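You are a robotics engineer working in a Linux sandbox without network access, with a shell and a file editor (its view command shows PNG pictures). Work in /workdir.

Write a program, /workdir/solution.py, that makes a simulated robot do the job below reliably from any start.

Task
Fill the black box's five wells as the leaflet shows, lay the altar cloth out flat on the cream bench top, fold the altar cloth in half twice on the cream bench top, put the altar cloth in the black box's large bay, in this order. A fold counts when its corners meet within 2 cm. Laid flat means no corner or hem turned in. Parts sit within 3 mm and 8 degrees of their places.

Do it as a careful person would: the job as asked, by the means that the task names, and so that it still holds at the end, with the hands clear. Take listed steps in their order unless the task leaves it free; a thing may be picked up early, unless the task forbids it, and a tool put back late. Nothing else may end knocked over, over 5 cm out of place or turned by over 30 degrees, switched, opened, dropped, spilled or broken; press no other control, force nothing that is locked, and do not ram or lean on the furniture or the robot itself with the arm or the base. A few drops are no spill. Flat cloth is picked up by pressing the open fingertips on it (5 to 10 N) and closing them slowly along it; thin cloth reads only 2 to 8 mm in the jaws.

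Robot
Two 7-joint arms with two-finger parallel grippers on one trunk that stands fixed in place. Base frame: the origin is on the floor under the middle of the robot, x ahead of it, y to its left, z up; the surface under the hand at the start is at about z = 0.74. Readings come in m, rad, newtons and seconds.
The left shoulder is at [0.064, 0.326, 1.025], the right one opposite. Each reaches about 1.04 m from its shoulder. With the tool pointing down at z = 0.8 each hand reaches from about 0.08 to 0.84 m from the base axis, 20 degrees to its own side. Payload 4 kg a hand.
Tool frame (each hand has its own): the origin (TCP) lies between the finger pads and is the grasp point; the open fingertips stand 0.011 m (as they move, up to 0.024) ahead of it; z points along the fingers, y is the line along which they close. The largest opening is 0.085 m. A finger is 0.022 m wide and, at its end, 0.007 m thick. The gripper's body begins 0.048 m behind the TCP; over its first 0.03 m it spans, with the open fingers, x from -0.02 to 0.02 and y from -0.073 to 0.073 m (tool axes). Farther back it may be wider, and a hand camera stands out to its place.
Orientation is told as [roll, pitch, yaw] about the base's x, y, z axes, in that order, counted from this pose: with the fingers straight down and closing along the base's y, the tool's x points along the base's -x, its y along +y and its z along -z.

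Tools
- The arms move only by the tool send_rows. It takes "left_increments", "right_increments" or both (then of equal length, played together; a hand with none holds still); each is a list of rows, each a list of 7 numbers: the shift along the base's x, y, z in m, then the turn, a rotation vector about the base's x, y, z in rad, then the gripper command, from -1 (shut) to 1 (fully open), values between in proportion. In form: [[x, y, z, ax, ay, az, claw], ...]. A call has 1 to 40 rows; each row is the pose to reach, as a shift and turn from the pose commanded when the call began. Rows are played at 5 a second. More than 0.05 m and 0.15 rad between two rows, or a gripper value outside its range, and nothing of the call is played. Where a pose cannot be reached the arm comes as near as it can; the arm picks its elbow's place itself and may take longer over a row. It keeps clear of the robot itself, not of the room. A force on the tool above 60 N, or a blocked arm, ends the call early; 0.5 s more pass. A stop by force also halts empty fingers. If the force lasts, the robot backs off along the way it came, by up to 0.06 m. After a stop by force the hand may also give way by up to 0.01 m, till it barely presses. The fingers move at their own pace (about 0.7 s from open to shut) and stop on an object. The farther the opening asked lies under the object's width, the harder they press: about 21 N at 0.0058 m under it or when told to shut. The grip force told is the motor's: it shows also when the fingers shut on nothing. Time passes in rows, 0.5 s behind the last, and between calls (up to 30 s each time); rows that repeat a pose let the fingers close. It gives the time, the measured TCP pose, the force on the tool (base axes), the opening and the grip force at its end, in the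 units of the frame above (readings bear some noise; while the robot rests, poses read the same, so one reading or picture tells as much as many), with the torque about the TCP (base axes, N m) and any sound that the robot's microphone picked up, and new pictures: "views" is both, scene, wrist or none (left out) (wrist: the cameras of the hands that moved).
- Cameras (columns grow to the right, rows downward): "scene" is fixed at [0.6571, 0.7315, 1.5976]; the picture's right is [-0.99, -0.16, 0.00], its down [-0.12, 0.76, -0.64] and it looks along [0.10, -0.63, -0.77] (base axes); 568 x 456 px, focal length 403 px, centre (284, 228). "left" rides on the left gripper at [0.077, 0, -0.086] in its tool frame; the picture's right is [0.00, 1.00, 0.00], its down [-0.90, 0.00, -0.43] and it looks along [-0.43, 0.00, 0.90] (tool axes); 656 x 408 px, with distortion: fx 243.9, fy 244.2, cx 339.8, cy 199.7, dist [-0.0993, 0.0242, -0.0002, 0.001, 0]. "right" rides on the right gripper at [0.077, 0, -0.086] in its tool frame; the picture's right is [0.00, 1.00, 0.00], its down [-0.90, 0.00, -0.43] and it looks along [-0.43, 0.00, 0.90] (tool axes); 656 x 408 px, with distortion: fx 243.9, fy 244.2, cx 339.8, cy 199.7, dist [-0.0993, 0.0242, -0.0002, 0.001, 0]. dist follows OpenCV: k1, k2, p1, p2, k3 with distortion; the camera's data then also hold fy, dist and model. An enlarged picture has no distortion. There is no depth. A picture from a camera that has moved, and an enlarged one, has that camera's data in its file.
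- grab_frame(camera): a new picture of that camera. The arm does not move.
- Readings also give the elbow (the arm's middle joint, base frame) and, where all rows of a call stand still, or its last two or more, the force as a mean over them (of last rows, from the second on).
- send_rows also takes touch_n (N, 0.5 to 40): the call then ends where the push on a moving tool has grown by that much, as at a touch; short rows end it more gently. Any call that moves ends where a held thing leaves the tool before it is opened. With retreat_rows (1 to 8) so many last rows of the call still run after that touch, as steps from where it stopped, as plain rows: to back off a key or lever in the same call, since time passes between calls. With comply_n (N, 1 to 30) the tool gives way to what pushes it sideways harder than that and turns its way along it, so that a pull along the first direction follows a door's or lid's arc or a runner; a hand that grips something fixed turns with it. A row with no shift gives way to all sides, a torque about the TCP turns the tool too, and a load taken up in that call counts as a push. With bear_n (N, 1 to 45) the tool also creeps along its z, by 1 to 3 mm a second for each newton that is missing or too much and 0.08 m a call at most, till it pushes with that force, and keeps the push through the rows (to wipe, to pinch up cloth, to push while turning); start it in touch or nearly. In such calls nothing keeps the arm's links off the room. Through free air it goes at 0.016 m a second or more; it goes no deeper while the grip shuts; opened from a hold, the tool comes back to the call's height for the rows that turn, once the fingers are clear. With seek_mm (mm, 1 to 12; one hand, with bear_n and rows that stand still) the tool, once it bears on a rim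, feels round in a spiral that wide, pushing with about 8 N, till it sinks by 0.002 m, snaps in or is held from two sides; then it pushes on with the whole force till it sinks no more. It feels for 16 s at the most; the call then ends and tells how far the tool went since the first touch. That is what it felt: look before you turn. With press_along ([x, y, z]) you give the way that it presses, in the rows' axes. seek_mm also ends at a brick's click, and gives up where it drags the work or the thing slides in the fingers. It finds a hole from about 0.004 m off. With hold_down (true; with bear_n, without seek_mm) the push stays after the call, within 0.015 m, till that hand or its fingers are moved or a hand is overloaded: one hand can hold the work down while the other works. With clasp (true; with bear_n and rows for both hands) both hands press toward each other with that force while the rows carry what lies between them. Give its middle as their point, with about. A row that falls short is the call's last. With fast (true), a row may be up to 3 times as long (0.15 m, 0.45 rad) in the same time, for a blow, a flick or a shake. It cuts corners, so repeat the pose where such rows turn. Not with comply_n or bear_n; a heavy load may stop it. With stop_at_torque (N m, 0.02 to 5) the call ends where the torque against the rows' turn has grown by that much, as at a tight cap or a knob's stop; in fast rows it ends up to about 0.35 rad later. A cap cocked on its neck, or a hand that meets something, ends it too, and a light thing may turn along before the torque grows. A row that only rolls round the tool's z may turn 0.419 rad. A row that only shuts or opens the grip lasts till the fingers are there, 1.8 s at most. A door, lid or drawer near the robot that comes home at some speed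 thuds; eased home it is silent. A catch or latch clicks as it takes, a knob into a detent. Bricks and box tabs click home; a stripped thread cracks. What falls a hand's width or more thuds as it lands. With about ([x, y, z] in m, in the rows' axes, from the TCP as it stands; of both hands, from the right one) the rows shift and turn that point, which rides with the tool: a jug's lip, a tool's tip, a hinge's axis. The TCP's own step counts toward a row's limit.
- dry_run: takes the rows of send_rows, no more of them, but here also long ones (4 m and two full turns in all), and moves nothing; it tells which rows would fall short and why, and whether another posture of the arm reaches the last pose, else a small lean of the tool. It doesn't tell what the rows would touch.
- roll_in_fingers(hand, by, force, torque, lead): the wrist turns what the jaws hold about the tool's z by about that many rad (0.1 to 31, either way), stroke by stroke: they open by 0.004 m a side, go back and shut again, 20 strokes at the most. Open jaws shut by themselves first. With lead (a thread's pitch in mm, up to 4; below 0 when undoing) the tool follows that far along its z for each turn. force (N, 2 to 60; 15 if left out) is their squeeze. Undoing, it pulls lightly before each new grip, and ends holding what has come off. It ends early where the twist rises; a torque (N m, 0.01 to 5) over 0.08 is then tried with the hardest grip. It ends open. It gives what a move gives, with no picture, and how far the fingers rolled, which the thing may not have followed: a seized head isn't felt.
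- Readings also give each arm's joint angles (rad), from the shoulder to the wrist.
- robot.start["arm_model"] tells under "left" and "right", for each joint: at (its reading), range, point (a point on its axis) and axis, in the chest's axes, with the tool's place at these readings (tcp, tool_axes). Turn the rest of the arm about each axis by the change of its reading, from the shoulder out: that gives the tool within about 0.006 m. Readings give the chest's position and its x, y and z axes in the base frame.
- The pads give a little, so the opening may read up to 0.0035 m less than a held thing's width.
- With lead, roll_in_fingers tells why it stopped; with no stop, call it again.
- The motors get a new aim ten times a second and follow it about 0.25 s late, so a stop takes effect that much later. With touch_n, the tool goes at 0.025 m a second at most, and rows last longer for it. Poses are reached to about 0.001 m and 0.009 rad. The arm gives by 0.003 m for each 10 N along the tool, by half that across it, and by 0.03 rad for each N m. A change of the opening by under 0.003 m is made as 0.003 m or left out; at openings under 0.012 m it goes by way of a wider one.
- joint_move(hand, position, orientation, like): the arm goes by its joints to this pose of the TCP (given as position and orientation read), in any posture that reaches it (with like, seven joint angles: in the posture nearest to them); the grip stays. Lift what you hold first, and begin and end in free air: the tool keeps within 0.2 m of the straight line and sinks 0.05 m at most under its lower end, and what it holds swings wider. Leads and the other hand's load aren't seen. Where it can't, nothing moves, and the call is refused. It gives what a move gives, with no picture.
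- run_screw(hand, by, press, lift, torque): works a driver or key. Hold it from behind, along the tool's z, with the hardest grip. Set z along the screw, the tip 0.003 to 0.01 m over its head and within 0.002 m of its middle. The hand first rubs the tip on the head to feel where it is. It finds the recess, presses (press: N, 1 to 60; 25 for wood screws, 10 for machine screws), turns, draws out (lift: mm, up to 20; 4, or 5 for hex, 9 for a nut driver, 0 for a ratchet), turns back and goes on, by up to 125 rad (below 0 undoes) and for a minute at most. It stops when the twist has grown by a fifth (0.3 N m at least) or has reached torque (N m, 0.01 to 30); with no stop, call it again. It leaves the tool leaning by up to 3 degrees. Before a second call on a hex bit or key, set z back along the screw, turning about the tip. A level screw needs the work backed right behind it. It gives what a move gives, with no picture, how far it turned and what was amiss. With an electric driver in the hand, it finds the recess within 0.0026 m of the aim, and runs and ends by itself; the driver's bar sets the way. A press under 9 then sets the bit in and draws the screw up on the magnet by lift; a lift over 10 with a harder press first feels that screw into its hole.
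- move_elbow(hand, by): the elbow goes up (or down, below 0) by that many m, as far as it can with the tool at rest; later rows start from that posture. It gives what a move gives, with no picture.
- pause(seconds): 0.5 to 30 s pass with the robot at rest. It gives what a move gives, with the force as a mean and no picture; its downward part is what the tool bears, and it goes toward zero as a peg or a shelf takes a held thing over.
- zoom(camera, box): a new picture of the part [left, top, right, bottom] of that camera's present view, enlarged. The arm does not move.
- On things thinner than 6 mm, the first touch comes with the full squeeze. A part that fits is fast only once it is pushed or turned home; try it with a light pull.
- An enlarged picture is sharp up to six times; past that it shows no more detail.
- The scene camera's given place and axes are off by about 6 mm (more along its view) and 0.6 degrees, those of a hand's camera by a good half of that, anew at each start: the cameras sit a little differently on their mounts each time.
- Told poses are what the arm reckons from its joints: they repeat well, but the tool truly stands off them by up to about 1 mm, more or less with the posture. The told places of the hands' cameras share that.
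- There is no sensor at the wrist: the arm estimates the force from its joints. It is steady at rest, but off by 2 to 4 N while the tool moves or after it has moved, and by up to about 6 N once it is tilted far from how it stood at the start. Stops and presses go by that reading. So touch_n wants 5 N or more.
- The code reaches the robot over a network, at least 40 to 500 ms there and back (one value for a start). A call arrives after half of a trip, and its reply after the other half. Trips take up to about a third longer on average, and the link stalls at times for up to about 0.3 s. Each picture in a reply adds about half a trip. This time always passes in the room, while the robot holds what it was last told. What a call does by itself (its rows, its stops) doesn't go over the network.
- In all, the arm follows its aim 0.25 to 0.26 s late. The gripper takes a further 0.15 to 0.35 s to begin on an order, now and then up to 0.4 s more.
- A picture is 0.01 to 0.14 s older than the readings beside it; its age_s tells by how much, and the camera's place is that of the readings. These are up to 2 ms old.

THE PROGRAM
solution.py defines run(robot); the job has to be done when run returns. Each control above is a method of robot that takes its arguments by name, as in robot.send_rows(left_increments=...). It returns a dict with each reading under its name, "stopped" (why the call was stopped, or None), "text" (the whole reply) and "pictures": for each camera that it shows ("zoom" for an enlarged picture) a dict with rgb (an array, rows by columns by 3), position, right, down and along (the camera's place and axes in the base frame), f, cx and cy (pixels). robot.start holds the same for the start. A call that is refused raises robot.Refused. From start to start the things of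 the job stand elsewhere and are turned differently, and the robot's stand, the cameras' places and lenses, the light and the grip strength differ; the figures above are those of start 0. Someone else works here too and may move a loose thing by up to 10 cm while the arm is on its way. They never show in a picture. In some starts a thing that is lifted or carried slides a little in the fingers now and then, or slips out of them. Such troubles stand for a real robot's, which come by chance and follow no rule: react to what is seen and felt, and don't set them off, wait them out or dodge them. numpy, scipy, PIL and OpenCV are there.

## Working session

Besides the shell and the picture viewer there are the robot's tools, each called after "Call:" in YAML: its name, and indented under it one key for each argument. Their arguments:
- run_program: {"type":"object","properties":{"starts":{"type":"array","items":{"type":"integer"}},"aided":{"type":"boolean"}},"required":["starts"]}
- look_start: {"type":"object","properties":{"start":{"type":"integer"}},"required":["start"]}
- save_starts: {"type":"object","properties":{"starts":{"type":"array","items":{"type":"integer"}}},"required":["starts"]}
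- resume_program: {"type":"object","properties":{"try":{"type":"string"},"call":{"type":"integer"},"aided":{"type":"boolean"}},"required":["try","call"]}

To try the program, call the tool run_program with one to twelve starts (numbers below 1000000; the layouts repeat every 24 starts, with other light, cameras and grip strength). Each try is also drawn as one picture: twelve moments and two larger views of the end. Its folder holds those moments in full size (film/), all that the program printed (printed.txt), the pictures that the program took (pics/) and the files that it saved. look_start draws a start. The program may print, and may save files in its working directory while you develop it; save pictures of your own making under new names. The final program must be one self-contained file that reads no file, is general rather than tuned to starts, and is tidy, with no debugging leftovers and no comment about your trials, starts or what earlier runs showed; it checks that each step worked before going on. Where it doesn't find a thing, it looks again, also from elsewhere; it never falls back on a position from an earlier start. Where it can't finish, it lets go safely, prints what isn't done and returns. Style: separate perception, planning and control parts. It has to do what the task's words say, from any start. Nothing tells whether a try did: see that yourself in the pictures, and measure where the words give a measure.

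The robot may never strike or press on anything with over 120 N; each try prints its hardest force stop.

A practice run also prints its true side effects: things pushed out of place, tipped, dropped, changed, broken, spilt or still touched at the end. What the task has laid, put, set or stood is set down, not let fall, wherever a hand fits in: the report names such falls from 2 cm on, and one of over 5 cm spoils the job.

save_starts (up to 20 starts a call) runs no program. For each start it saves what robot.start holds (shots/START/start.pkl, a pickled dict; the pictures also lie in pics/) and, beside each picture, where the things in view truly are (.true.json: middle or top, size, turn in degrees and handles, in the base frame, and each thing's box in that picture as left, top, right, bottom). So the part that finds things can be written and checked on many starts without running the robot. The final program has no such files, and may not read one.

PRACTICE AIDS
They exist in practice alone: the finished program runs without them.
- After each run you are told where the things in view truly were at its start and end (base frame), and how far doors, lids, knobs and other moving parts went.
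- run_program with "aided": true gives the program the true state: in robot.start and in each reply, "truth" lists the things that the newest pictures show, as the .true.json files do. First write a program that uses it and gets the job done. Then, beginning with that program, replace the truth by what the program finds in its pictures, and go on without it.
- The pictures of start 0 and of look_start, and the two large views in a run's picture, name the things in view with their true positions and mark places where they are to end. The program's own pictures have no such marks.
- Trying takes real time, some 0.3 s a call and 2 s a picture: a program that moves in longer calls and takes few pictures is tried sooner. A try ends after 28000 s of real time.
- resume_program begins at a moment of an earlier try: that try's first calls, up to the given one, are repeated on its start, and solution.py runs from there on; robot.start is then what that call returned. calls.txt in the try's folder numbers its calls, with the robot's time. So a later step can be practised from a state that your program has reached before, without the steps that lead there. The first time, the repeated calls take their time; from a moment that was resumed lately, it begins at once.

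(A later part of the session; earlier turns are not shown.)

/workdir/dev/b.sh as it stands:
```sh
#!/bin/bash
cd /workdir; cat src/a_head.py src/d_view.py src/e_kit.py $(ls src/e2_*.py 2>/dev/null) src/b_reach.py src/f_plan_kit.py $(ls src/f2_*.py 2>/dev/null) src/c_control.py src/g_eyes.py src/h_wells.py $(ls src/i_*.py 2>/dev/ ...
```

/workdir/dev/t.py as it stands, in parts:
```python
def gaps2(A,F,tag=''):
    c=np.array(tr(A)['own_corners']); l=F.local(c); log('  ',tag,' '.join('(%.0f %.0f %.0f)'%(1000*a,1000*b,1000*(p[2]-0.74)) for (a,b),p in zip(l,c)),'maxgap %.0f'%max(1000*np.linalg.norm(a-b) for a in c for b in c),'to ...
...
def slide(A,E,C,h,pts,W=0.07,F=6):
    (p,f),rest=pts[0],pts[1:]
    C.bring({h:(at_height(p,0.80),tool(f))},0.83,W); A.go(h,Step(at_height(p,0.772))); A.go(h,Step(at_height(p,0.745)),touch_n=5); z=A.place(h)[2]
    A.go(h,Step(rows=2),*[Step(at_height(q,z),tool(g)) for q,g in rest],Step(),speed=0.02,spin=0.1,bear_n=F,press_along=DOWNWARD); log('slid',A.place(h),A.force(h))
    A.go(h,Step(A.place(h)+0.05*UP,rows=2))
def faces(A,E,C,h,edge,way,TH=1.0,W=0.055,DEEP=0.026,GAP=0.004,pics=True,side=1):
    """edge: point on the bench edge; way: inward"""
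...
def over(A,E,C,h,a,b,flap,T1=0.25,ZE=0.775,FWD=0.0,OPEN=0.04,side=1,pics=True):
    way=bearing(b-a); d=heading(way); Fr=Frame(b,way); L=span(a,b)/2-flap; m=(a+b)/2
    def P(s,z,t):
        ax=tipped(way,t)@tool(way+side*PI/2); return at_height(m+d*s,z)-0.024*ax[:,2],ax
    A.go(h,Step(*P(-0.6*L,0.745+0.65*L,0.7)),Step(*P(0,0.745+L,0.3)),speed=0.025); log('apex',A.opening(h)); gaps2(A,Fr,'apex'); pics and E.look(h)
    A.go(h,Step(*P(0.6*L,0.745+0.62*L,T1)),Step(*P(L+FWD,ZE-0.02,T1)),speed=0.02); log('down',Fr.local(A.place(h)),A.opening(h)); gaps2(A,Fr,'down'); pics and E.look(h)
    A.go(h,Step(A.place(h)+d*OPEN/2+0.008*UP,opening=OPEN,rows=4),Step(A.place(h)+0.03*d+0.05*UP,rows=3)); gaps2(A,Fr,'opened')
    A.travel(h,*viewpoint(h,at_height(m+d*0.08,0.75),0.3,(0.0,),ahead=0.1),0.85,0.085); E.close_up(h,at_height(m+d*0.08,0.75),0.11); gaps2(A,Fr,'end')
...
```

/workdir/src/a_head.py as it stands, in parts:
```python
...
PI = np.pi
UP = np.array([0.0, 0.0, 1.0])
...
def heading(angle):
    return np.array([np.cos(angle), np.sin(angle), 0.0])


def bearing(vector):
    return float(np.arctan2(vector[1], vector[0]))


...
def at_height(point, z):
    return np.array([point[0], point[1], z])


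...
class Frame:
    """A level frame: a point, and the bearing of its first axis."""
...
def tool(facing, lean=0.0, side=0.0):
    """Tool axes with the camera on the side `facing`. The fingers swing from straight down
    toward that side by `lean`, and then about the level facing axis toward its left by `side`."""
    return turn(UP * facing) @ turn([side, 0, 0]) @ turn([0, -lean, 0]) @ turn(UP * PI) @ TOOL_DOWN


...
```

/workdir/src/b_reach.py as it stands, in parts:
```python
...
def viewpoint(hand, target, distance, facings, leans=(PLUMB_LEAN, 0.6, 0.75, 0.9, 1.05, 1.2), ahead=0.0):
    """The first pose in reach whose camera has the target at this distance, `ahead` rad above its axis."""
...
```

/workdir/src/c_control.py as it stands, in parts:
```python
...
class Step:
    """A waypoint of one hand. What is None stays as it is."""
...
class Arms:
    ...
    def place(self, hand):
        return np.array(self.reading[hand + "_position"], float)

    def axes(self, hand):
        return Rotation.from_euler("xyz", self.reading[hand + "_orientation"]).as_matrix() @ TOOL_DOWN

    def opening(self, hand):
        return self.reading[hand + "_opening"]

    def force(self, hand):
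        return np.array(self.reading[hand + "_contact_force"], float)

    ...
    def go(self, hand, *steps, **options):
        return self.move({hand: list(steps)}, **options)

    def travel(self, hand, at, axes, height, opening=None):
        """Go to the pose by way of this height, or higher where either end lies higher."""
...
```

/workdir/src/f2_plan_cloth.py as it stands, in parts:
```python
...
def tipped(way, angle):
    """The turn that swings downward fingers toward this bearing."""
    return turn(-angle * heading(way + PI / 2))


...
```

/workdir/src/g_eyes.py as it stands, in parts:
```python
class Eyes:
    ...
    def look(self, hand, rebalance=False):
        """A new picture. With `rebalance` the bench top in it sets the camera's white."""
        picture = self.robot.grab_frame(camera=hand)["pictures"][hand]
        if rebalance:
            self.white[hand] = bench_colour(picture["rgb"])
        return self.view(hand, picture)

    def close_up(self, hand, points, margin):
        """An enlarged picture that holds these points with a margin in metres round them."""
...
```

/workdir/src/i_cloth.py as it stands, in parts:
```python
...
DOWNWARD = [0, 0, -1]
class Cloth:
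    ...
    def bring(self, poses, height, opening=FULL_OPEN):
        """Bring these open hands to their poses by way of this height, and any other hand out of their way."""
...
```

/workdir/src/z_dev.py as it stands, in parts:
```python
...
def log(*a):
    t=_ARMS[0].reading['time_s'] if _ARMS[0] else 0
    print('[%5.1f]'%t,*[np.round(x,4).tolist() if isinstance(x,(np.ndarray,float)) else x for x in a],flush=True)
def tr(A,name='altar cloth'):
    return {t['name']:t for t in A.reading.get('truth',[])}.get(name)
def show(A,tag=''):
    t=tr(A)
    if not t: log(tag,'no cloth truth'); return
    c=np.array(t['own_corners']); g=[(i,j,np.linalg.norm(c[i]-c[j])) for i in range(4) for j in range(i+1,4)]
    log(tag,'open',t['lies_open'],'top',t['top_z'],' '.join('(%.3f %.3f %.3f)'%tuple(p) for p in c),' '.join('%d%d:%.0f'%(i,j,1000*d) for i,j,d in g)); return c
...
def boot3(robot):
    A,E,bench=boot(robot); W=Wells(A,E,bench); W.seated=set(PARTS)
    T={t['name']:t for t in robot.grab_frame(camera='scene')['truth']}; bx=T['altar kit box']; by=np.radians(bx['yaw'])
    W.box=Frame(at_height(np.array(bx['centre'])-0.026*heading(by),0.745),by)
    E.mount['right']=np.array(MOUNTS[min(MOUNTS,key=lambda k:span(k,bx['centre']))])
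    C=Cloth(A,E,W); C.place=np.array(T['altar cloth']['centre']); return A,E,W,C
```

View /workdir/tmp/a.png

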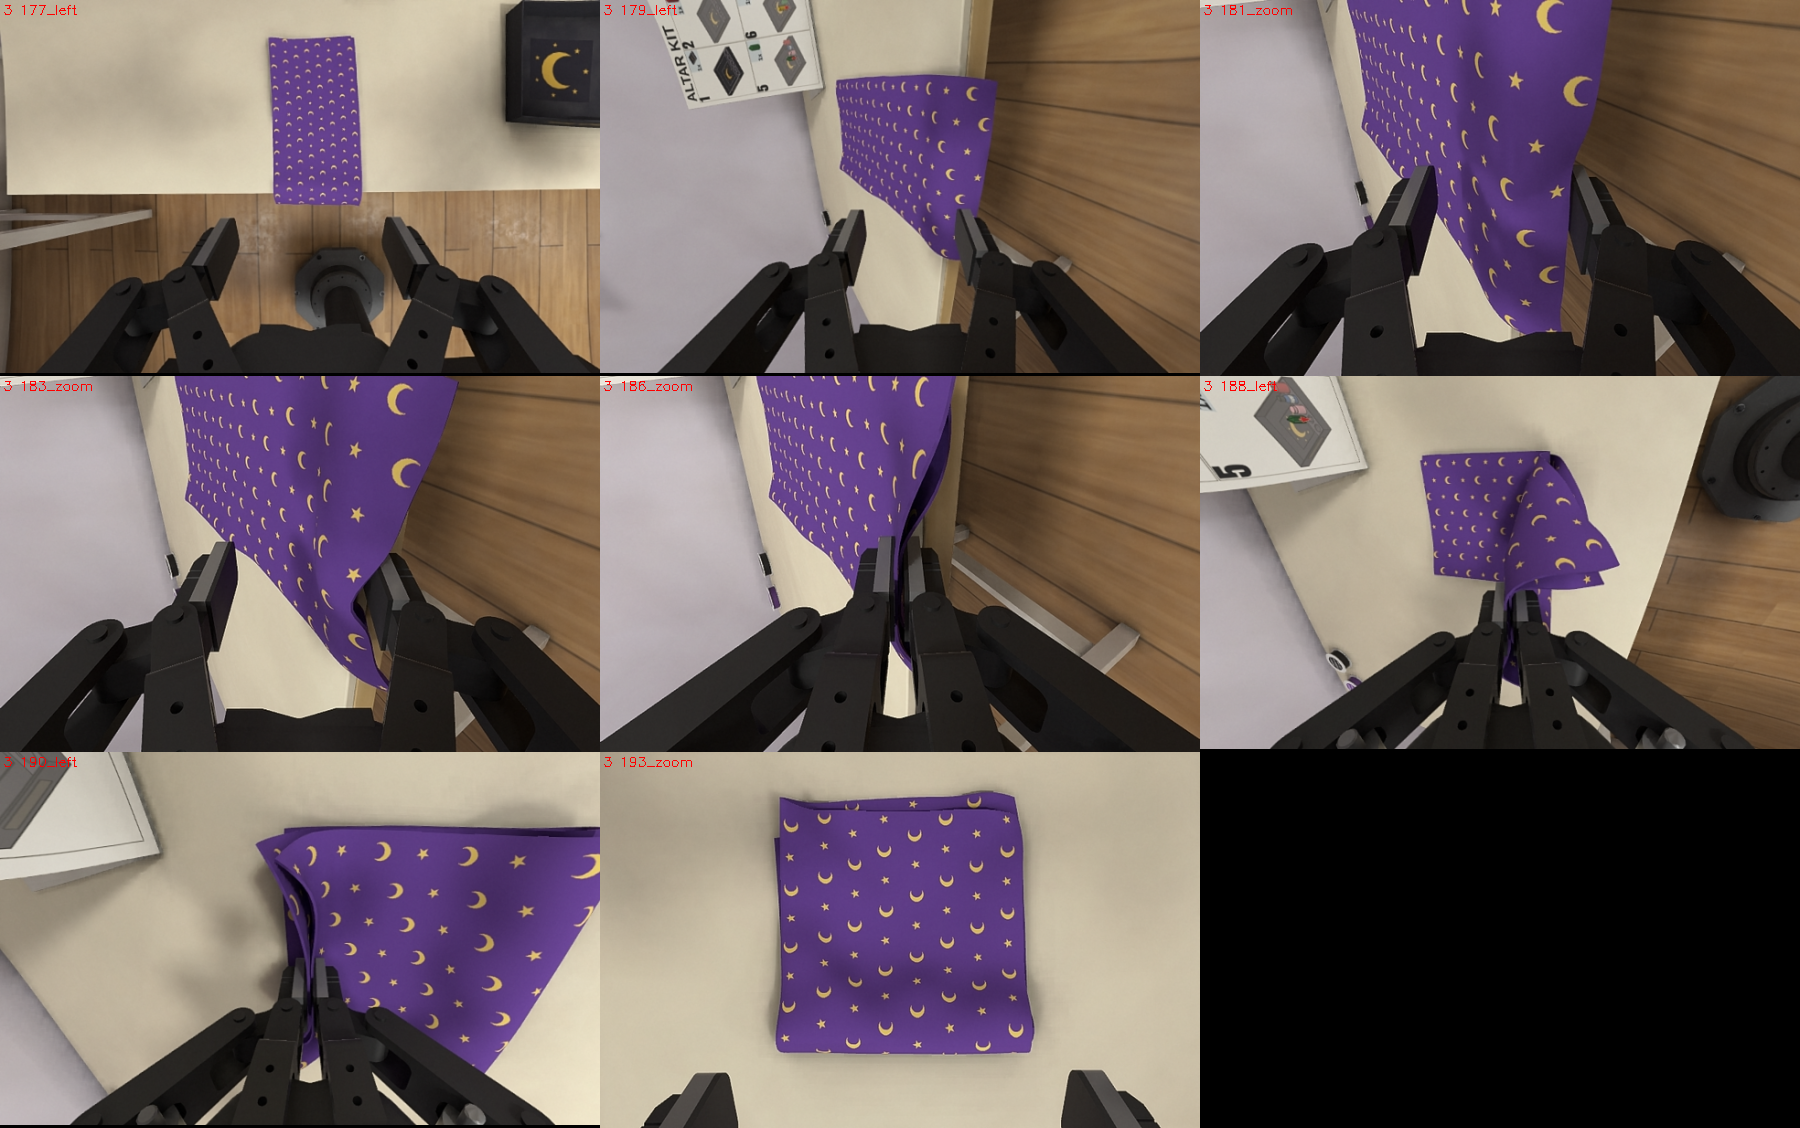

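```bash
cd /workdir; cat src/d_view.py src/e2_cloth.py; grep -n "def find_bench" -A45 src/e_kit.py; cat dev/e41.py; tail -5 runs/063_start3/calls.txt
```

```text
# ======================================================================================
# Perception: pictures and cameras
# ======================================================================================

# Colours as bounds on (log red/green, log blue/green, brightness), all relative to the bench top.
COLOURS = {
    "bench": ((-0.07, 0.07), (-0.09, 0.09), (0.55, 9)),
    "ground": ((-0.09, 0.12), (-0.16, 0.14), (0.3, 9)),
    "dark": ((-0.3, 0.3), (-0.2, 0.45), (0, 0.4)),
    "cap": ((-0.3, 0.15), (0.04, 0.4), (0, 0.42)),
    "red": ((0.55, 9), (-0.5, 0.5), (0.12, 9)),
    "yellow": ((-0.2, 0.26), (-9, -0.62), (0.18, 9)),
    "green": ((-9, -0.14), (-0.6, 0.1), (0.12, 9)),
    "cork": ((0.16, 0.5), (-1.2, -0.34), (0.18, 9)),
    "pink": ((0.09, 0.5), (-0.04, 0.3), (0.25, 9)),
    "blue": ((-9, -0.03), (0.42, 9), (0.15, 9)),
    "print": ((0.1, 0.9), (-9, 9), (0.12, 9)),
    "purple": ((0.12, 0.9), (0.4, 9), (0.12, 9)),
}


def bench_colour(rgb):
    """The colour of the lit bench top in a picture that shows much of it."""
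    rgb = np.asarray(rgb)[::4, ::4].reshape(-1, 3).astype(float)
    red, green, blue = rgb.T
    pale = rgb[(blue > 0.6 * red) & (blue < 0.99 * red) & (green > 0.8 * red) & (green > 90)]
    if len(pale) < 200:
        return np.array([215.0, 205.0, 180.0])
    return np.median(pale[pale[:, 1] >= np.percentile(pale[:, 1], 55)], axis=0)


def shades(rgb, white):
    logs = np.log((rgb.astype(np.float32) + 4) / (white + 4).astype(np.float32))
    return logs[..., 0] - logs[..., 1], logs[..., 2] - logs[..., 1], np.exp(logs.max(-1))


def coloured(shade, *names):
    return np.any([np.all([(low < part) & (part < high) for part, (low, high) in zip(shade, COLOURS[name])], 0)
                   for name in names], 0)


def disc(radius):
    return cv2.getStructuringElement(cv2.MORPH_ELLIPSE, (2 * int(radius) + 1,) * 2)


def tidied(mask, specks, holes):
    """The mask without specks and holes up to these radii."""
    mask = cv2.morphologyEx(mask.astype(np.uint8), cv2.MORPH_OPEN, disc(specks))
    return cv2.morphologyEx(mask, cv2.MORPH_CLOSE, disc(holes)) > 0


def blobs(mask, least=1):
    """The mask's connected pieces as arrays of (column, row), the largest first."""
    count, labels, stats, _ = cv2.connectedComponentsWithStats(mask.astype(np.uint8))
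    pieces = []
    for label in sorted(range(1, count), key=lambda k: -stats[k, 4]):
        left, top, width, height, area = stats[label]
        if area >= least:
            pieces.append(np.argwhere(labels[top:top + height, left:left + width] == label)[:, ::-1] + [left, top])
    return pieces


class View:
    """A picture with its camera. `mount` corrects the told pose: a shift and a turn in camera axes."""

    def __init__(self, picture, mount=np.zeros(6), white=None):
        self.picture, self.white = picture, white
        self.rgb = np.asarray(picture["rgb"])
        told = Rotation.from_matrix(np.column_stack([picture[k] for k in ("right", "down", "along")])).as_matrix()
        self.origin = np.array(picture["position"], float) + told @ mount[:3]
        self.axes = told @ turn(mount[3:])
        self.focal = np.array([picture["f"], picture.get("fy", picture["f"])], float)
        self.centre = np.array([picture["cx"], picture["cy"]], float) - 0.5
        self.dist = np.array(picture.get("dist", np.zeros(5)), float)
        self.size = np.array(self.rgb.shape[1::-1])

    def project(self, points):
        local = (np.asarray(points, float) - self.origin) @ self.axes
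        flat = local[..., :2] / np.maximum(local[..., 2:], 1e-3)
        x, y = flat[..., 0], flat[..., 1]
        k1, k2, p1, p2, k3 = self.dist
        r2 = np.minimum(x * x + y * y, 4.0)
        gain = 1 + r2 * (k1 + r2 * (k2 + r2 * k3))
        bent = np.stack([x * gain + 2 * p1 * x * y + p2 * (r2 + 2 * x * x),
                         y * gain + 2 * p2 * x * y + p1 * (r2 + 2 * y * y)], -1)
        return bent * self.focal + self.centre

    def rays(self, pixels):
        pixels = np.asarray(pixels, float)
        bent = ((pixels - self.centre) / self.focal).reshape(-1, 1, 2)
        flat = cv2.undistortPointsIter(bent, np.eye(3), self.dist, None, None, (cv2.TERM_CRITERIA_COUNT, 20, 0))
        rays = np.c_[flat[:, 0], np.ones(len(flat))] @ self.axes.T
        return (rays / np.linalg.norm(rays, axis=1, keepdims=True)).reshape(*pixels.shape[:-1], 3)

    def on_level(self, pixels, z):
        """Where the pixels' rays meet the level plane at height z."""
        rays = self.rays(pixels)
        return self.origin + rays * (z - self.origin[2]) / np.minimum(rays[..., 2:], -1e-3)

    def inside(self, pixels, margin=2):
        return np.all((pixels >= margin) & (pixels <= self.size - 1 - margin), axis=-1)

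    def sample(self, image, pixels):
        """The image's values at these pixels, which come as a two-dimensional array of them."""
        pixels = pixels.astype(np.float32)
        return cv2.remap(image, pixels[..., 0], pixels[..., 1], cv2.INTER_LINEAR)

    def pixel_size(self, point):
        return float((point - self.origin) @ self.axes[:, 2]) / self.focal[0]

    def shade(self):
        return shades(cv2.GaussianBlur(self.rgb.astype(np.float32), (0, 0), 0.8), self.white)

    def mask(self, *names):
        return coloured(self.shade, *names)


# ======================================================================================
# Perception: the cloth
# ======================================================================================

CLOTH_SIDE = 0.316
OUTLINE_STEP = 0.002


@dataclass
class Corner:
    """A pointed place of the cloth's outline, the bearing of its bisector, and how much it looks like a true corner."""
    point: np.ndarray
    inward: float
    merit: float


@dataclass
class Outline:
    """The cloth's outline, counter-clockwise in even steps, and which of its points are no hidden stretch."""
    points: np.ndarray
    sure: np.ndarray

    @property
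    def area(self):
        return cv2.contourArea(self.points[:, :2].astype(np.float32))

    @property
    def middle(self):
        moments = cv2.moments(self.points[:, :2].astype(np.float32))
        return np.array([moments["m10"] / moments["m00"], moments["m01"] / moments["m00"], self.points[0, 2]])

    def chords(self, length):
        """From each point, the vectors to the points this far on and this far back."""
        count = round(length / OUTLINE_STEP)
        return np.roll(self.points, -count, 0) - self.points, np.roll(self.points, count, 0) - self.points

    def angles(self, length):
        on, back = self.chords(length)
        return (np.arctan2(back[:, 1], back[:, 0]) - np.arctan2(on[:, 1], on[:, 0])) % (2 * PI)

    def corners(self):
        """The pointed places, in their order round the outline."""
        fine, coarse, (on, back) = self.angles(0.01), self.angles(0.034), self.chords(0.034)
        sharpness, corners = fine + self.angles(0.02), []
        for index in np.flatnonzero((fine < 2.15) & (coarse < 2.2)):
            near = np.arange(index - 10, index + 11) % len(fine)
            if sharpness[index] == sharpness[near].min() and self.sure[near[4:-4]].mean() > 0.8:
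                blunt, rounded = coarse[index] - PI / 2, fine[index] - min(coarse[index], PI / 2)
                merit = 1 - max(0.8 * blunt, -0.3 * blunt) - 1.2 * max(rounded - 0.25, 0)
                corners.append(Corner(self.points[index], bearing(unit(on[index]) + unit(back[index])), merit))
        return [corner for corner in corners if corner.merit > 0]

    def four_corners(self):
        """The four pointed places that are likeliest to be the corners of a mostly open cloth, or None."""
        def merit(corners):
            points = np.array([corner.point for corner in corners])
            area = cv2.contourArea(points[:, :2].astype(np.float32)) / self.area
            return sum(corner.merit for corner in corners) + 3 * area if sides_of(points).max() < CLOTH_SIDE + 0.02 else 0

        best = max(itertools.combinations(self.corners(), 4), key=merit, default=None)
        return best if best and merit(best) > 3.8 else None

    def quad(self):
        """The corners of the four-sided figure that the outline is nearest to, counter-clockwise."""
        quad = np.c_[cv2.boxPoints(cv2.minAreaRect((self.points[:, :2] * 1000).astype(np.float32))) / 1000,
                     np.full(4, self.points[0, 2])]
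        for reach in (0.03, 0.012):
            refined = []
            for before, corner, after in zip(np.roll(quad, 1, 0), quad, np.roll(quad, -1, 0)):
                normals, offsets = [], []
                for other in (before, after):
                    side = Frame(corner, bearing(other - corner))
                    along, off = side.local(self.points).T
                    used = self.sure & (along > 0.016) & (along < 0.085) & (np.abs(off) < reach)
                    slope, offset = np.polyfit(along[used], off[used], 1) if used.sum() > 12 else (0.0, 0.0)
                    normals.append(heading(side.yaw + PI / 2 + np.arctan(slope))[:2])
                    offsets.append(normals[-1] @ side.point(0, offset, 0)[:2])
                refined.append(at_height(np.linalg.lstsq(np.array(normals), offsets, rcond=None)[0], corner[2]))
            quad = np.array(refined)
        return quad

    def departures(self, quad):
        """How far each point strays from the four-sided figure."""
        figure = quad[:, :2].astype(np.float32)
        return np.abs([cv2.pointPolygonTest(figure, (float(x), float(y)), True) for x, y, _ in self.points])


def sides_of(quad):
    return np.linalg.norm(np.roll(quad, -1, 0) - quad, axis=1)


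def in_order_of(model, quad):
    """The same corners, beginning with the one that answers to the model's first."""
    return max((np.roll(quad, k, 0) for k in range(4)), key=lambda rolled: (rolled * (model - model.mean(0))).sum())


def find_cloth(view, z=BENCH_Z + 0.002):
    """The outline of the purple cloth with its gold print, as it lies at this height; or None."""
    purple = tidied(view.mask("purple"), 1, 0)
    pieces = blobs(purple, 300)
    if not pieces:
        return None
    size = view.pixel_size(view.on_level(pieces[0].mean(0), z))
    hull = cv2.morphologyEx(purple.astype(np.uint8), cv2.MORPH_CLOSE, disc(0.02 / size)) > 0
    cloth = tidied(purple | (hull & view.mask("print", "dark")), 0, max(2, 0.004 / size))
    pixels = max(cv2.findContours(cloth.astype(np.uint8), cv2.RETR_EXTERNAL, cv2.CHAIN_APPROX_NONE)[0],
                 key=cv2.contourArea)[:, 0].astype(float)
    pixels = np.mean([np.roll(pixels, shift, 0) for shift in range(-1, 2)], 0)
    points = view.on_level(pixels, z)
    if cv2.contourArea(points[:, :2].astype(np.float32), oriented=True) < 0:
        points = points[::-1]
    lengths = np.r_[0, np.cumsum(np.linalg.norm(np.diff(points, axis=0), axis=1))]
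    marks = np.arange(0, lengths[-1], OUTLINE_STEP)
    outline = Outline(np.column_stack([np.interp(marks, lengths, column) for column in points.T]), None)
    if not 0.005 < outline.area < 0.13:
        return None
    on, back = outline.chords(0.006)
    beside = view.project(outline.points + np.cross(on - back, UP) * max(0.4, 4 * size / 0.012))
    outline.sure = view.inside(beside) & (view.sample(view.mask("ground").astype(np.float32), beside[None])[0] > 0.5)
    return outline


def lies_flat(outline):
    """Whether the outline is the cloth's whole square, with no corner or hem turned in."""
    quad = outline.quad()
    tips = np.linalg.norm(outline.points[:, None] - quad, axis=-1).min(0)
    return (outline.area > 0.94 * CLOTH_SIDE ** 2 and sides_of(quad).min() > 0.95 * CLOTH_SIDE
            and tips.max() < 0.008 and outline.departures(quad).max() < 0.009 and outline.sure.mean() > 0.85)


def neat_quad(outline, model):
    """The outline's corners in the model's order if no layer stands out from a patch of the model's size, or None."""
    quad = in_order_of(model, outline.quad())
    excess = sides_of(quad) - sides_of(model)
    log("neat?", sides_of(quad), outline.departures(quad).max(), quad[:, :2])  # DEV
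    return quad if -0.02 < excess.min() and excess.max() < 0.016 and outline.departures(quad).max() < 0.016 else None
6:def find_bench(views):
7-    """The frame on the bench's front edge, nearest to the robot and heading into the bench."""
8-    points, inward = [], []
9-    for view in views:
10-        top = tidied(view.mask("bench"), 3, 2)
11-        pieces = blobs(top, 4000)
12-        if not pieces:
13-            continue
14-        top = np.zeros(top.shape, np.float32)
15-        top[tuple(np.vstack(pieces).T[::-1])] = 1
16-        smooth = cv2.GaussianBlur(top, (0, 0), 3)
17-        rim = np.argwhere((top > 0) & (cv2.erode(top, disc(1)) == 0))
18-        slope = np.stack([np.gradient(smooth, axis=axis)[tuple(rim.T)] for axis in (1, 0)], -1)
19-        slope /= np.linalg.norm(slope, axis=1, keepdims=True) + 1e-9
20-        rim = rim[:, ::-1].astype(float)
21-        lit = view.sample(view.mask("dark").astype(np.float32), (rim - 7 * slope)[None])[0] < 0.5
22-        rim, slope = rim[lit], slope[lit]
23-        along = view.on_level(rim + 2 * slope[:, ::-1] * [1, -1], BENCH_Z) - view.on_level(rim, BENCH_Z)
24-        points.append(view.on_level(rim - 0.5 * slope, BENCH_Z))
25-        inward.append(np.arctan2(along[:, 1], along[:, 0]) - PI / 2)
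26-    if not points:
27-        return None
28-    points, inward = np.vstack(points), np.concatenate(inward)
29-    best = np.zeros(len(points), bool)
30-    for yaw in np.arange(-1.3, 1.3, 0.01):
31-        facing = np.abs(wrap(inward - yaw)) < 0.3
32-        depth = points @ heading(yaw)
33-        counts, bins = np.histogram(depth[facing], np.arange(0.25, 0.9, 0.004))
34-        fits = facing & (np.abs(depth - bins[np.argmax(counts[1:] + counts[:-1]) + 1]) < 0.005)
35-        if fits.sum() > best.sum():
36-            best, rough = fits, yaw
37-    if best.sum() < 150:
38-        return None
39-    local = Frame(np.zeros(3), rough).local(points[best])
40-    slope, depth = np.polyfit(local[:, 1], local[:, 0], 1)
41-    return Frame(depth * heading(rough - slope), rough - slope)
42-
43-
44-# The box in the frame of the emblem on the bay's floor; the first axis heads for the wells.
45-BOX_TOP, WELL_FLOOR, EMBLEM_Z = 0.774, 0.752, 0.745
46-BOX_HALF, BOX_END, BAY_HALF, WELL_ROW = 0.107, 0.159, 0.102, 0.131
47-STAR_RING, STAR_PHASE = 0.0505, -0.008
48-
49-
50-def stars_of(box):
51-    angles = STAR_PHASE + np.arange(7) * 2 * PI / 7
def run(robot):
    A=Arms(robot); _ARMS[0]=A; E=Eyes(robot,A)
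    bench=find_bench([E.view(k,E.lens[k]) for k in HANDS]); log('bench',bench)
    for h in HANDS: A.reset_posture(h,*rest_pose(h))
    Wells(A,E,bench).fill(); log('cpu',_time.process_time(),'real',_time.time()-_T0)
152 271.9 s send_rows
153 272.0 s grab_frame
154 274.2 s send_rows
155 277.9 s send_rows
156 278.1 s zoom
```

```bash
cd /workdir; cat src/h_wells.py; cat dev/m16.py; cat dev/m13.py | head -40
```

```text
# ======================================================================================
# Control: filling the wells
# ======================================================================================

class Wells:
    """Finds the box and the parts and seats these, with the hand that is nearer to the box."""

    def __init__(self, arms, eyes, bench):
        self.arms, self.eyes, self.bench = arms, eyes, bench
        self.hand, self.box, self.overview = "right", None, None
        self.poses, self.seated = {}, set()

    # ---- looking

    def lookouts(self):
        """Pictures of the bench top from one place after another, the box's surroundings first."""
        lefts = (-0.3, 0.0, -0.55, 0.3, 0.55)
        if self.box:
            lefts = self.bench.local(self.box.origin)[1] + np.array([0.0, 0.2, -0.25, 0.45])
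        for ahead, left in itertools.product((0.17, 0.08), lefts):
            target = self.bench.point(ahead, left, BENCH_Z)
            hand = self.hand if self.box else nearer_hand(target)
            facings = (self.bench.yaw, bearing(target - SHOULDER[hand]))
            pose = viewpoint(hand, target, 0.4, facings, ahead=0.2)
            if pose:
                self.hand = hand
                self.arms.travel(hand, *pose, OVER_PARTS, FULL_OPEN)
                self.overview = self.eyes.look(hand, rebalance=True)
                yield self.overview

    def prepare(self):
        """Find the box, calibrate the camera on its stars and note where the parts are."""
        for view in self.lookouts():
            found = find_box(view)
            if found and self.calibrate(view, *found):
                self.note(self.eyes.view(self.hand, view.picture))
                return
        raise Failed("the box was not found")

    def calibrate(self, view, box, stars):
        sightings = [(view.picture, stars)]
        for swing in (1.2, -1.2):
            facings = [self.bench.yaw + swing * share for share in (1, 0.8, 0.6, 0.4, 0)]
            pose = viewpoint(self.hand, box.origin, 0.24, facings, ahead=0.1)
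            if pose:
                self.arms.travel(self.hand, *pose, OVER_PARTS)
                view = self.eyes.look(self.hand)
                sightings += [(view.picture, found[1]) for found in [find_box(view)] if found]
        mount, misfit = fit_mount(sightings, box)
        log("calib", len(sightings), mount, misfit)  # DEV
        if len(sightings) < 3 or misfit > 0.0005:
            return False
        self.eyes.mount[self.hand] = mount
        return self.note_box(self.eyes.view(self.hand, view.picture))

    def note_box(self, view):
        found = find_box(view)
        if found:
            self.box and span(self.box.origin, found[0].origin) > 0.002 and log("BOX MOVED", self.box, found[0])  # DEV
            self.box = found[0]
        return bool(found)

    def find_box_again(self):
        """A new picture that shows the box."""
        for view in self.lookouts():
            if self.note_box(view):
                return view
        raise Failed("the box was not found")

    def sightings(self, view, part, near, allowed=0.0012):
        """The likely poses of the part on the bench's front half, the best first."""
        allowed += 0.7 * view.pixel_size(at_height(near, BENCH_Z + 0.04))
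        return [pose for pose in find_part(view, part, near, self.box)
                if pose.misfit < allowed and -0.01 < self.bench.local(pose.along(0.03))[0] < 0.4
                and not any(span(pose.foot, well_of(self.box, other)) < 0.012 for other in self.seated)]

    def note(self, view):
        """Note where the picture shows the parts that are still to be seated."""
        middle = view.on_level(view.centre, BENCH_Z)
        for part in set(PARTS) - self.seated:
            for pose in self.sightings(view, part, middle)[:1]:
                self.poses[part] = pose
        log("noted", {p.name[:4]: (q.foot[:2].round(3).tolist(), q.upright, round(q.misfit, 4)) for p, q in self.poses.items()})  # DEV

    def obstacles(self, but=None):
        poses = {**self.poses, **{part: Pose(well_of(self.box, part), np.eye(3)) for part in self.seated}}
        return obstacle_points(self.box, {part: pose for part, pose in poses.items() if part != but})

    def leads(self, part):
        if part in self.poses:
            yield self.poses.pop(part)
        for view in self.lookouts():
            self.note_box(view)
            self.note(view)
            self.poses.pop(part, None)
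            yield from self.sightings(view, part, view.on_level(view.centre, BENCH_Z))[:3]

    def locate(self, part):
        """The part's pose, as seen from close by just now."""
        for lead in self.leads(part):
            for _ in range(3):
                pose = self.inspect_standing(part, lead) if lead.upright else self.inspect_fallen(part, lead)
                log("inspect", part.name, lead.foot, lead.upright, "->", pose and (pose.foot.round(4).tolist(), pose.axes[:, 2].round(2).tolist(), round(pose.misfit, 5)), tell(self.arms, part))  # DEV
                if pose and pose.upright == lead.upright and span(pose.along(0.03), lead.along(0.03)) < 0.012:
                    return pose
                lead = pose or self.second_guess(part, lead)
                if not lead:
                    break
        raise Failed(f"the {part.name} was not found")

    def second_guess(self, part, lead):
        """Where else the part may be, by a new picture: at the same place the other way up, or elsewhere."""
        view = self.eyes.look(self.hand)
        self.note_box(view)
        poses = [pose for pose in self.sightings(view, part, lead.foot, allowed=0.004)
                 if pose.upright != lead.upright and span(pose.along(0.03), lead.along(0.03)) < 0.05]
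        poses += [pose for pose in self.sightings(view, part, lead.foot) if span(pose.foot, lead.foot) > 0.012]
        return min(poses, key=lambda pose: pose.misfit - 0.001 * (pose.upright != lead.upright), default=None)

    def inspect_standing(self, part, lead):
        grasp = plan_standing_grasp(self.hand, self.box, part, lead, self.obstacles(part))
        if not grasp:
            return None
        hover = at_height(grasp.at, lead.foot[2] + 0.122) - 0.012 * unit(at_height(grasp.axes[:, 0], 0))
        self.arms.travel(self.hand, hover, grasp.axes, max(hover[2], OVER_PARTS - 0.01), 0.06)
        view = self.eyes.close_up(self.hand, lead.along(part.height), 0.035)
        poses = find_part(view, part, lead.foot, self.box, fallen=False)
        return poses[0] if poses and poses[0].misfit < 0.0007 else None

    def inspect_fallen(self, part, lead):
        middle, views = lead.along(part.height / 2), []
        outward = bearing(middle - SHOULDER[self.hand])
        above = viewpoint(self.hand, middle, 0.24, (outward,), ahead=0.1)
        for shift in (0.09, -0.09, 0.0) if above else ():
            at = above[0] + shift * heading(outward + PI / 2)
            if spare_reach(self.hand, at, above[1]) > 0:
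                self.arms.travel(self.hand, at, above[1], OVER_PARTS, FULL_OPEN)
                views.insert(0, self.eyes.close_up(self.hand, middle, 0.06))
        pose = find_fallen(views, part, middle, self.box)
        return pose if pose and abs(pose.axes[2, 2]) < 0.8 else None

    # ---- handling

    def holds(self, part):
        return self.arms.opening(self.hand) > part.width - 0.008

    def take(self, part, pose, grasp):
        """Shut the fingers on the part. Returns its pose in the tool's frame, or None with the hand back up."""
        arms, hand = self.arms, self.hand
        top = max(pose.along(part.height)[2], pose.foot[2] + part.width / 2, BOX_TOP)
        above = at_height(grasp.at, top + 0.027)
        arms.travel(hand, above, grasp.axes, max(above[2], min(arms.place(hand)[2], OVER_PARTS - 0.015)), grasp.opening)
        arms.go(hand, Step(grasp.at, grasp.axes), touch_n=8)
        log("take", arms.place(hand) - grasp.at, "room", grasp.room)  # DEV
        if np.linalg.norm(arms.place(hand) - grasp.at) < 0.007:
            arms.go(hand, Step(opening=0.0))
            log("grip", arms.opening(hand))  # DEV
            if abs(arms.opening(hand) - (grasp.opening - JAW_PLAY)) < 0.007:
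                held = pose.held_at(arms.place(hand), arms.axes(hand))
                held.foot[1] -= held.along(part.height / 2)[1]
                return held
        self.let_go(grasp.opening)
        return None

    def let_go(self, opening, back=0.0):
        arms, hand = self.arms, self.hand
        clear = arms.place(hand) - back * unit(at_height(arms.axes(hand)[:, 0], 0) + 1e-6) + 0.3 * back * UP
        arms.go(hand, Step(opening=opening), Step(), Step(), Step(clear), Step(at_height(clear, OVER_PARTS)))

    def put_on_bench(self, part, held, upright):
        """Stand the held part on a free spot, or lay it there so that it can be stood up."""
        arms, hand = self.arms, self.hand
        opening = min(FULL_OPEN, arms.opening(hand) + JAW_PLAY + 0.004)
        grid = self.bench.grid(np.arange(0.09, 0.25, 0.03), np.arange(-0.6, 0.6, 0.03), BENCH_Z).reshape(-1, 3)
        spots = [spot for spot in grid if is_bare(self.overview, spot)]
        goal = plan_set_down(hand, self.box, part, held, held.carried_to(arms.place(hand), arms.axes(hand)),
                             upright, spots, self.obstacles(part))
        if not goal:
            raise Failed(f"there is no free spot for the {part.name}")
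        at, axes = goal
        log("put on bench", upright, at, axes[:, 2])  # DEV
        arms.travel(hand, at + SLIDE_ROOM * UP, axes, OVER_PARTS + SLIDE_ROOM)
        if self.holds(part):
            arms.go(hand, Step(at - 0.015 * UP, axes), touch_n=7)
            log("touch", arms.place(hand) - at, arms.reading["right_joint angles"], tell(arms, part))  # DEV
            self.poses[part] = held.carried_to(at_height(arms.place(hand), at[2]), arms.axes(hand))
        self.let_go(opening, back=0.05 if axes[2, 2] > -0.6 else 0.0)
        arms.reset_posture(hand, *rest_pose(hand))

    def stand_up(self, part, pose):
        grasp = plan_lying_grasp(self.hand, part, pose, self.obstacles(part))
        if not grasp:
            raise Failed(f"the {part.name} lies out of reach")
        held = self.take(part, pose, grasp)
        if held:
            self.put_on_bench(part, held, upright=grasp.raises)

    def carry(self, part, held, axes, spot, rise=0.0, then=()):
        """Bring the held part's foot over the spot, high enough to go on over the spots `then`."""
        arms, hand = self.arms, self.hand
        route = [arms.place(hand) + arms.axes(hand) @ held.foot, spot, *then]
        at = at_height(spot, carry_lift(route, self.obstacles(part)) + rise) - axes @ held.foot
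        arms.travel(hand, at, axes, at[2])
        self.holds(part) or log("LOST", arms.place(hand))  # DEV
        return self.holds(part)

    def lower(self, held, axes, spot, rim):
        """Lower the held part until it touches, and tell how far above the spot its foot then is."""
        arms, hand = self.arms, self.hand
        home = spot - axes @ held.foot
        over = home + UP * (rim - spot[2] + SLIDE_ROOM)
        if arms.go(hand, Step(at_height(home, arms.place(hand)[2]), axes), Step(over)):
            arms.settle(hand, over, axes)
            arms.go(hand, Step(home - 0.006 * UP, axes), touch_n=7)
        return arms.place(hand)[2] - home[2]

    def seat(self, part, held):
        """Carry the held part to its well and lower it in. True if it has gone to the bottom."""
        arms, hand = self.arms, self.hand
        lean = np.arccos(-arms.axes(hand)[2, 2])

        def seating_axes():
            return tool(seating_facing(hand, self.box, part, lean) or self.box.yaw + PI / 2, lean)

        for attempt in range(3):
            near_end = -np.sign(seating_axes()[:, 0] @ heading(self.box.yaw + PI / 2))
            for inward, rise in ((0.0, 0.0), (0.06, 0.08), (0.13, 0.15)):
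                before = self.box.point(WELL_ROW, part.well + 0.04 * near_end, 0)
                if not self.carry(part, held, seating_axes(), self.box.point(WELL_ROW - inward, 0.09 * near_end, 0),
                                  rise, [before]):
                    return False
                if self.note_box(self.eyes.look(hand)):
                    break
            axes = seating_axes()
            if attempt:
                floor, before = self.box.point(0.04, 0, EMBLEM_Z), self.box.point(0.08, part.well, 0)
                self.carry(part, held, axes, floor)
                held.foot = held.foot - axes.T @ UP * self.lower(held, axes, floor, EMBLEM_Z)
                log("gauged", held.foot, tell(arms, part))  # DEV
                self.carry(part, held, axes, before, 0.02)
            short = self.lower(held, axes, well_of(self.box, part), BOX_TOP)
            log("insert", attempt, short, arms.force(hand), tell(arms, part))  # DEV
            if attempt and 0.006 < short < 0.024 and self.holds(part):
                level = arms.place(hand)[2]
                arms.go(hand, Step(rows=2), bear_n=9, seek_mm=4, press_along=[0, 0, -1])
                short += arms.place(hand)[2] - level
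                log("seek", short, tell(arms, part))  # DEV
            if not self.holds(part):
                return False
            if -0.005 < short < 0.006:
                self.let_go(part.width + JAW_PLAY)
                return True
        self.put_on_bench(part, held, upright=True)
        return False

    def is_seated(self, part):
        view = self.eyes.look(self.hand)
        self.note_box(view)
        return shows_in_well(view, self.box, part)

    def place(self, part):
        for _ in range(8):
            pose = self.locate(part)
            if not pose.upright:
                self.stand_up(part, pose)
                continue
            grasp = plan_standing_grasp(self.hand, self.box, part, pose, self.obstacles(part))
            held = grasp and self.take(part, pose, grasp)
            if held and self.seat(part, held) and self.is_seated(part):
                self.seated.add(part)
                log("SEATED", part.name, well_of(self.box, part), tell(self.arms, part))  # DEV
                return
        raise Failed(f"the {part.name} would not go into its well")

    def fill(self):
        self.prepare()
        for _ in range(3):
            for part in PARTS:
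                if part not in self.seated:
                    self.place(part)
            view = self.find_box_again()
            self.seated = {part for part in PARTS if shows_in_well(view, self.box, part)}
            log("check", [p.name for p in self.seated])  # DEV
            if len(self.seated) == len(PARTS):
                return
        raise Failed("the parts do not stay in their wells")
import sys; sys.path.insert(0,'dev'); from m13 import *
for s in map(int,sys.argv[2:]):
    bench,box,c=world(s); L=Layout(bench,box,'right',bool(int(sys.argv[1]))); print('== start',s,'front %.2f'%np.linalg.norm(bench.origin),'box',bench.local(box.origin).round(2))
    ok=[]; t=time.process_time()
    for left in np.arange(-0.15,0.46,0.015):
        sq=footprint(Frame(bench.point(0.025+SPREAD.lead,left,0.74),bench.yaw),SPREAD)
        if not L.is_free(sq): continue
        p=L.first_fold(sq,ROOMY)
        if p: ok.append(round(left,3)); last=p
    print('  ok',ok[:1],ok[-1:],'%.1f s'%(time.process_time()-t))
    if not ok: continue
    p=last; print('     fold1',fmt(bench,p))
    p=L.second_fold(footprint(p[1],FIRST_FOLD),TIGHT); print('     fold2',p and fmt(bench,p))
    if not p: continue
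    p=L.stow(footprint(p[1],SECOND_FOLD),TIGHT); print('     stow',p and fmt(bench,p))
import sys,time; sys.path.insert(0,'dev'); from L import *
g=src('a_head','d_view','e_kit','e2_cloth','b_reach','f_plan_kit','f2_plan_cloth'); globals().update(g)
def world(s):
    T={}
    for f in glob.glob(f'shots/{s}/pics/*.true.json'):
        j=json.load(open(f))
        for t in (j if isinstance(j,list) else j['things']): T[t['name']]=t
    b=T['cream bench top']; yaw=wrap(np.radians(b['yaw']),PI); top=np.array(b.get('top',b.get('centre')))
    bench=Frame(heading(yaw)*(top@heading(yaw)-0.36),yaw)
    bx=T['altar kit box']; by=np.radians(bx['yaw']); box=Frame(at_height(np.array(bx['centre'])-0.026*heading(by),0.745),by)
    return bench,box,np.array(T['altar cloth']['own_corners'])
def fmt(bench,plan):
    hold,goal,route=plan
    return '%s turn %.0f goal %s way %.0f'%({h[0]:(bench.local(p.point).round(2).tolist(),round(np.degrees(wrap(p.facing-bench.yaw))),round(p.lean,2)) for h,p in hold.pinches.items()},np.degrees(wrap(goal.yaw-hold.line.yaw)),bench.local(goal.origin).round(2).tolist(),np.degrees(wrap(goal.yaw-bench.yaw)))
if __name__=='__main__':
  for s in map(int,sys.argv[1:]):
    bench,box,c=world(s); L=Layout(bench,box,'right'); print('== start',s)
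    C=[Corner(c[0],bench.yaw-1.0,1),Corner(c[1],bench.yaw+0.6,1),Corner(c[2]+0.15*heading(bench.yaw-1.9),bench.yaw+1.1,1)]
    for i in (0,1):
        t=time.process_time(); r=L.spread(C[i],C[i+1]); print('pair',i,bool(r),'%.1f s'%(time.process_time()-t))
        if not r: continue
        hold=L.squared(r[1],r[0],TAUT_SPAN); goal,route=L.lay_flat(hold); print('  spread',fmt(bench,(hold,goal,route)))
        p=L.first_fold(footprint(goal,SPREAD),TIGHT); print('  fold1',fmt(bench,p))
        p=L.second_fold(footprint(p[1],FIRST_FOLD),TIGHT); print('  fold2',fmt(bench,p))
        p=L.stow(footprint(p[1],SECOND_FOLD),TIGHT); print('  stow',fmt(bench,p))
```

```bash
cd /workdir; cat >> dev/x2.py <<'EOF'
def stow2(A,E,C,h,a,way,flap,side=1,T=0.4,pics=True):
    box=C.wells.box; way2=box.yaw+PI/2; L=0.158-flap; d=heading(way2); tip=box.origin-(0.079-flap)*d; Fr=Frame(box.origin,way2)
    def P(at,z,t,w):
        ax=tipped(w,t)@tool(w+side*PI/2); return at_height(at,z)-0.024*ax[:,2],ax
    A.go(h,Step(*P(a+0.05*heading(way),0.745+0.6*L,0.7,way)),Step(*P(a+0.1*heading(way),0.80+L,T,way)),speed=0.03); log('hang',A.opening(h)); gaps2(A,Fr,'hang'); pics and E.look(h)
    A.go(h,Step(*P(tip+L*d,0.80+L,T,way2)),Step(),speed=0.04); gaps2(A,Fr,'over'); pics and E.look(h)
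    A.go(h,*[Step(*P(tip+s*L*d,0.745+z*L,T,way2)) for s,z in ((1,1.0),(0.75,0.78),(0.33,0.4),(0,0.1))],speed=0.02); log('down',A.opening(h),A.force(h)); gaps2(A,Fr,'down'); pics and E.look(h)
    A.go(h,Step(opening=0.025,rows=2),Step(),Step(A.place(h)-0.05*A.axes(h)[:,2],rows=3)); gaps2(A,Fr,'opened')
    A.travel(h,*viewpoint(h,box.origin,0.3,(0.0,),ahead=0.1),0.87,0.085); E.close_up(h,box.origin,0.12); gaps2(A,Fr,'end')
def slide2(A,E,C,h,p,q,f,lean,W=0.07,F=6):
    ax=tool(f,lean); C.bring({h:(at_height(p,0.80),ax)},0.83,W); A.go(h,Step(at_height(p,0.78))); A.go(h,Step(at_height(p,0.745)),touch_n=5); z=A.place(h)[2]
    A.go(h,Step(rows=2),Step(at_height(q,z)),Step(),speed=0.02,spin=0.1,bear_n=F,press_along=DOWNWARD); log('slid',A.place(h),A.force(h))
    A.go(h,Step(A.place(h)+0.05*UP,rows=2))
EOF
cat > dev/e52.py <<'EOF'
Q=np.array([[0.559,0.2917,.743],[0.5598,-0.0244,.743],[0.7187,-0.028,.743],[0.7139,0.2908,.743]])
TURN=1
def run(robot):
    A,E,W,C=boot3(robot); h='left'; m=Q.mean(0); log(C.bench); Y=0.12; OV=0.035
    slide(A,E,C,h,[(m,-TURN*PI/4),(np.array([0.715,0.15,0]),-TURN*PI/6),(np.array([0.715,0.14,0]),TURN*PI/4),(np.array([0.54+0.158-OV,Y,0]),TURN*PI/4)]); show(A)
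    c=np.array(tr(A)['own_corners']); near=c[np.argsort(c[:,0])[:2]].mean(0); far=c[np.argsort(c[:,0])[2:]].mean(0); way=bearing(far-near); off=TURN*0.076*heading(way+PI/2)
    b=far-off; a=b-0.316*heading(way); log('ends',a,b)
    flap=0.54-a[0]-0.004
    faces(A,E,C,h,a+heading(way)*(0.54-a[0]),way,side=-1,pics=False); gaps2(A,Fr:=Frame(b,way),'held')
    over(A,E,C,h,a,b,flap,side=-1,FWD=-0.011,pics=False)
    m=b-0.079*heading(way); goal=np.array([0.54+0.079-OV,0.03,0]); h='right'
    slide2(A,E,C,h,m,goal,0.5,0.35); c=show(A); Fr=Frame(goal,way); gaps2(A,Fr,'slid')
    A.travel(h,*viewpoint(h,at_height(goal,0.75),0.3,(0.0,),ahead=0.1),0.85,0.085); E.look(h)
    edge=np.array([0.54,goal[1],0.74])
    faces(A,E,C,h,edge,way,side=1); gaps2(A,Fr,'held')
    stow2(A,E,C,h,edge-0.004*heading(way),way,OV-0.004)
    log('real',_time.time()-_T0)
EOF
cat dev/x2.py dev/e52.py > dev/t.py; dev/b.sh t
```

```text
(no output)
```

Call:
resume_program:
  try: "049_start3"
  call: 131
  aided: true

```text
start 3: the program ran to its end; ended at 321 s after 41 calls; force stops 0; side effects: none; picture: runs/064_start3/film.png
truly, at the start (base frame, m): altar kit box middle [0.769, -0.378, 0.757], turned -93.0 degrees; votive candle middle [0.592, -0.322, 0.769], turned -90.0 degrees; moon oil bottle middle [0.654, -0.118, 0.779], turned -130.0 degrees; rose salt jar middle [0.582, -0.438, 0.771], turned -107.0 degrees; jade point middle [0.616, -0.261, 0.776], turned -88.0 degrees; incense tube middle [0.617, -0.381, 0.772], turned -115.0 degrees; altar cloth middle [0.727, 0.349, 0.761], its own corners [[0.628, 0.423, 0.742], [0.646, 0.276, 0.741], [0.698, 0.228, 0.741], [0.849, 0.38, 0.741]], 33% lying open; cream bench top top [0.9, 0.05, 0.74], turned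 -180.0 degrees; black box's large bay top [0.77, -0.352, 0.744], turned 177.0 degrees
truly, at the end (base frame, m): altar kit box middle [0.769, -0.377, 0.757], turned -93.0 degrees; votive candle middle [0.844, -0.486, 0.781], turned -90.0 degrees; moon oil bottle middle [0.802, -0.483, 0.791], turned -128.0 degrees; rose salt jar middle [0.761, -0.481, 0.783], turned -107.0 degrees; jade point middle [0.72, -0.479, 0.788], turned -63.0 degrees; incense tube middle [0.681, -0.477, 0.784], turned -115.0 degrees; altar cloth middle [0.767, -0.353, 0.757], its own corners [[0.855, -0.305, 0.747], [0.806, -0.317, 0.745], [0.821, -0.305, 0.745], [0.832, -0.319, 0.745]], 23% lying open; cream bench top top [0.9, 0.05, 0.74], turned -180.0 degrees; black box's large bay top [0.771, -0.351, 0.744], turned 177.0 degrees; leaflet middle [1.053, -0.12, 0.873], turned -78.0 degrees
[238.1] Frame(origin=array([0.54, 0.  , 0.  ]), yaw=np.float64(0.0))
[250.7] slid [0.664, 0.1211, 0.7584] [0.1, 1.2, 5.4]
[252.3]  open 0.5 top 0.749 (0.516 0.202 0.725) (0.823 0.190 0.747) (0.826 0.190 0.749) (0.517 0.204 0.730) 01:308 02:311 03:5 12:4 13:307 23:310
[252.3] ends [0.5056, 0.1274, 0.748] [0.8213, 0.1141, 0.748]
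[252.3] reach 0.0111
[260.7] under [0.4, -1.5, 3.4]
[262.2] raised [-2.0, 0.7, 1.1]
[264.3] shut 0.0043 [-1.3, -1.7, 3.3]
[264.3]    held (-303 62 -27) (-6 77 7) (-4 76 9) (-315 53 -5) maxgap 311 top 0.758
[267.2] apex 0.0043
[267.2]    apex (-203 9 123) (-6 77 7) (-4 76 9) (-201 13 142) maxgap 246 top 0.901
[269.7] down [-0.0464, -0.0024] 0.0043
[269.7]    down (-79 58 19) (-6 77 7) (-4 76 9) (-70 48 40) maxgap 78 top 0.788
[271.8]    opened (11 70 7) (-4 78 4) (-4 77 6) (19 69 4) maxgap 24 top 0.764
[275.6]    end (11 70 7) (-4 78 4) (-4 77 6) (19 69 4) maxgap 24 top 0.764
[286.3] slid [0.5844, 0.0303, 0.7619] [3.8, 2.1, 5.4]
[287.4]  open 0.27 top 0.765 (0.679 0.091 0.746) (0.669 0.098 0.744) (0.670 0.097 0.745) (0.691 0.086 0.744) 01:12 02:11 03:13 12:2 13:25 23:24
[287.4]    slid (92 65 6) (82 72 4) (83 71 5) (105 60 4) maxgap 25 top 0.765
[289.4] reach 0.156
[297.2] under [1.4, -0.3, 0.1]
[299.0] raised [2.5, -0.4, 0.9]
[301.4] shut 0.0043 [3.3, -0.1, 6.9]
[301.4]    held (87 65 8) (79 71 4) (80 70 6) (99 60 7) maxgap 23 top 0.769
[304.5] hang 0.0031
[304.5]    hang (-138 436 51) (-166 427 48) (-145 432 46) (-132 430 41) maxgap 35 top 0.951
[308.6]    over (94 66 54) (58 44 49) (69 50 46) (101 59 43) maxgap 45 top 0.955
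[312.1] down 0.0043 [5.1, 1.6, 9.3]
[312.1]    down (85 45 10) (39 37 5) (51 49 5) (63 35 5) maxgap 48 top 0.794
[317.1]    opened (82 50 7) (34 36 5) (48 49 5) (60 35 5) maxgap 50 top 0.784
[320.6]    end (82 50 7) (34 36 5) (48 49 5) (60 35 5) maxgap 50 top 0.784
[320.6] real 304.9058
```

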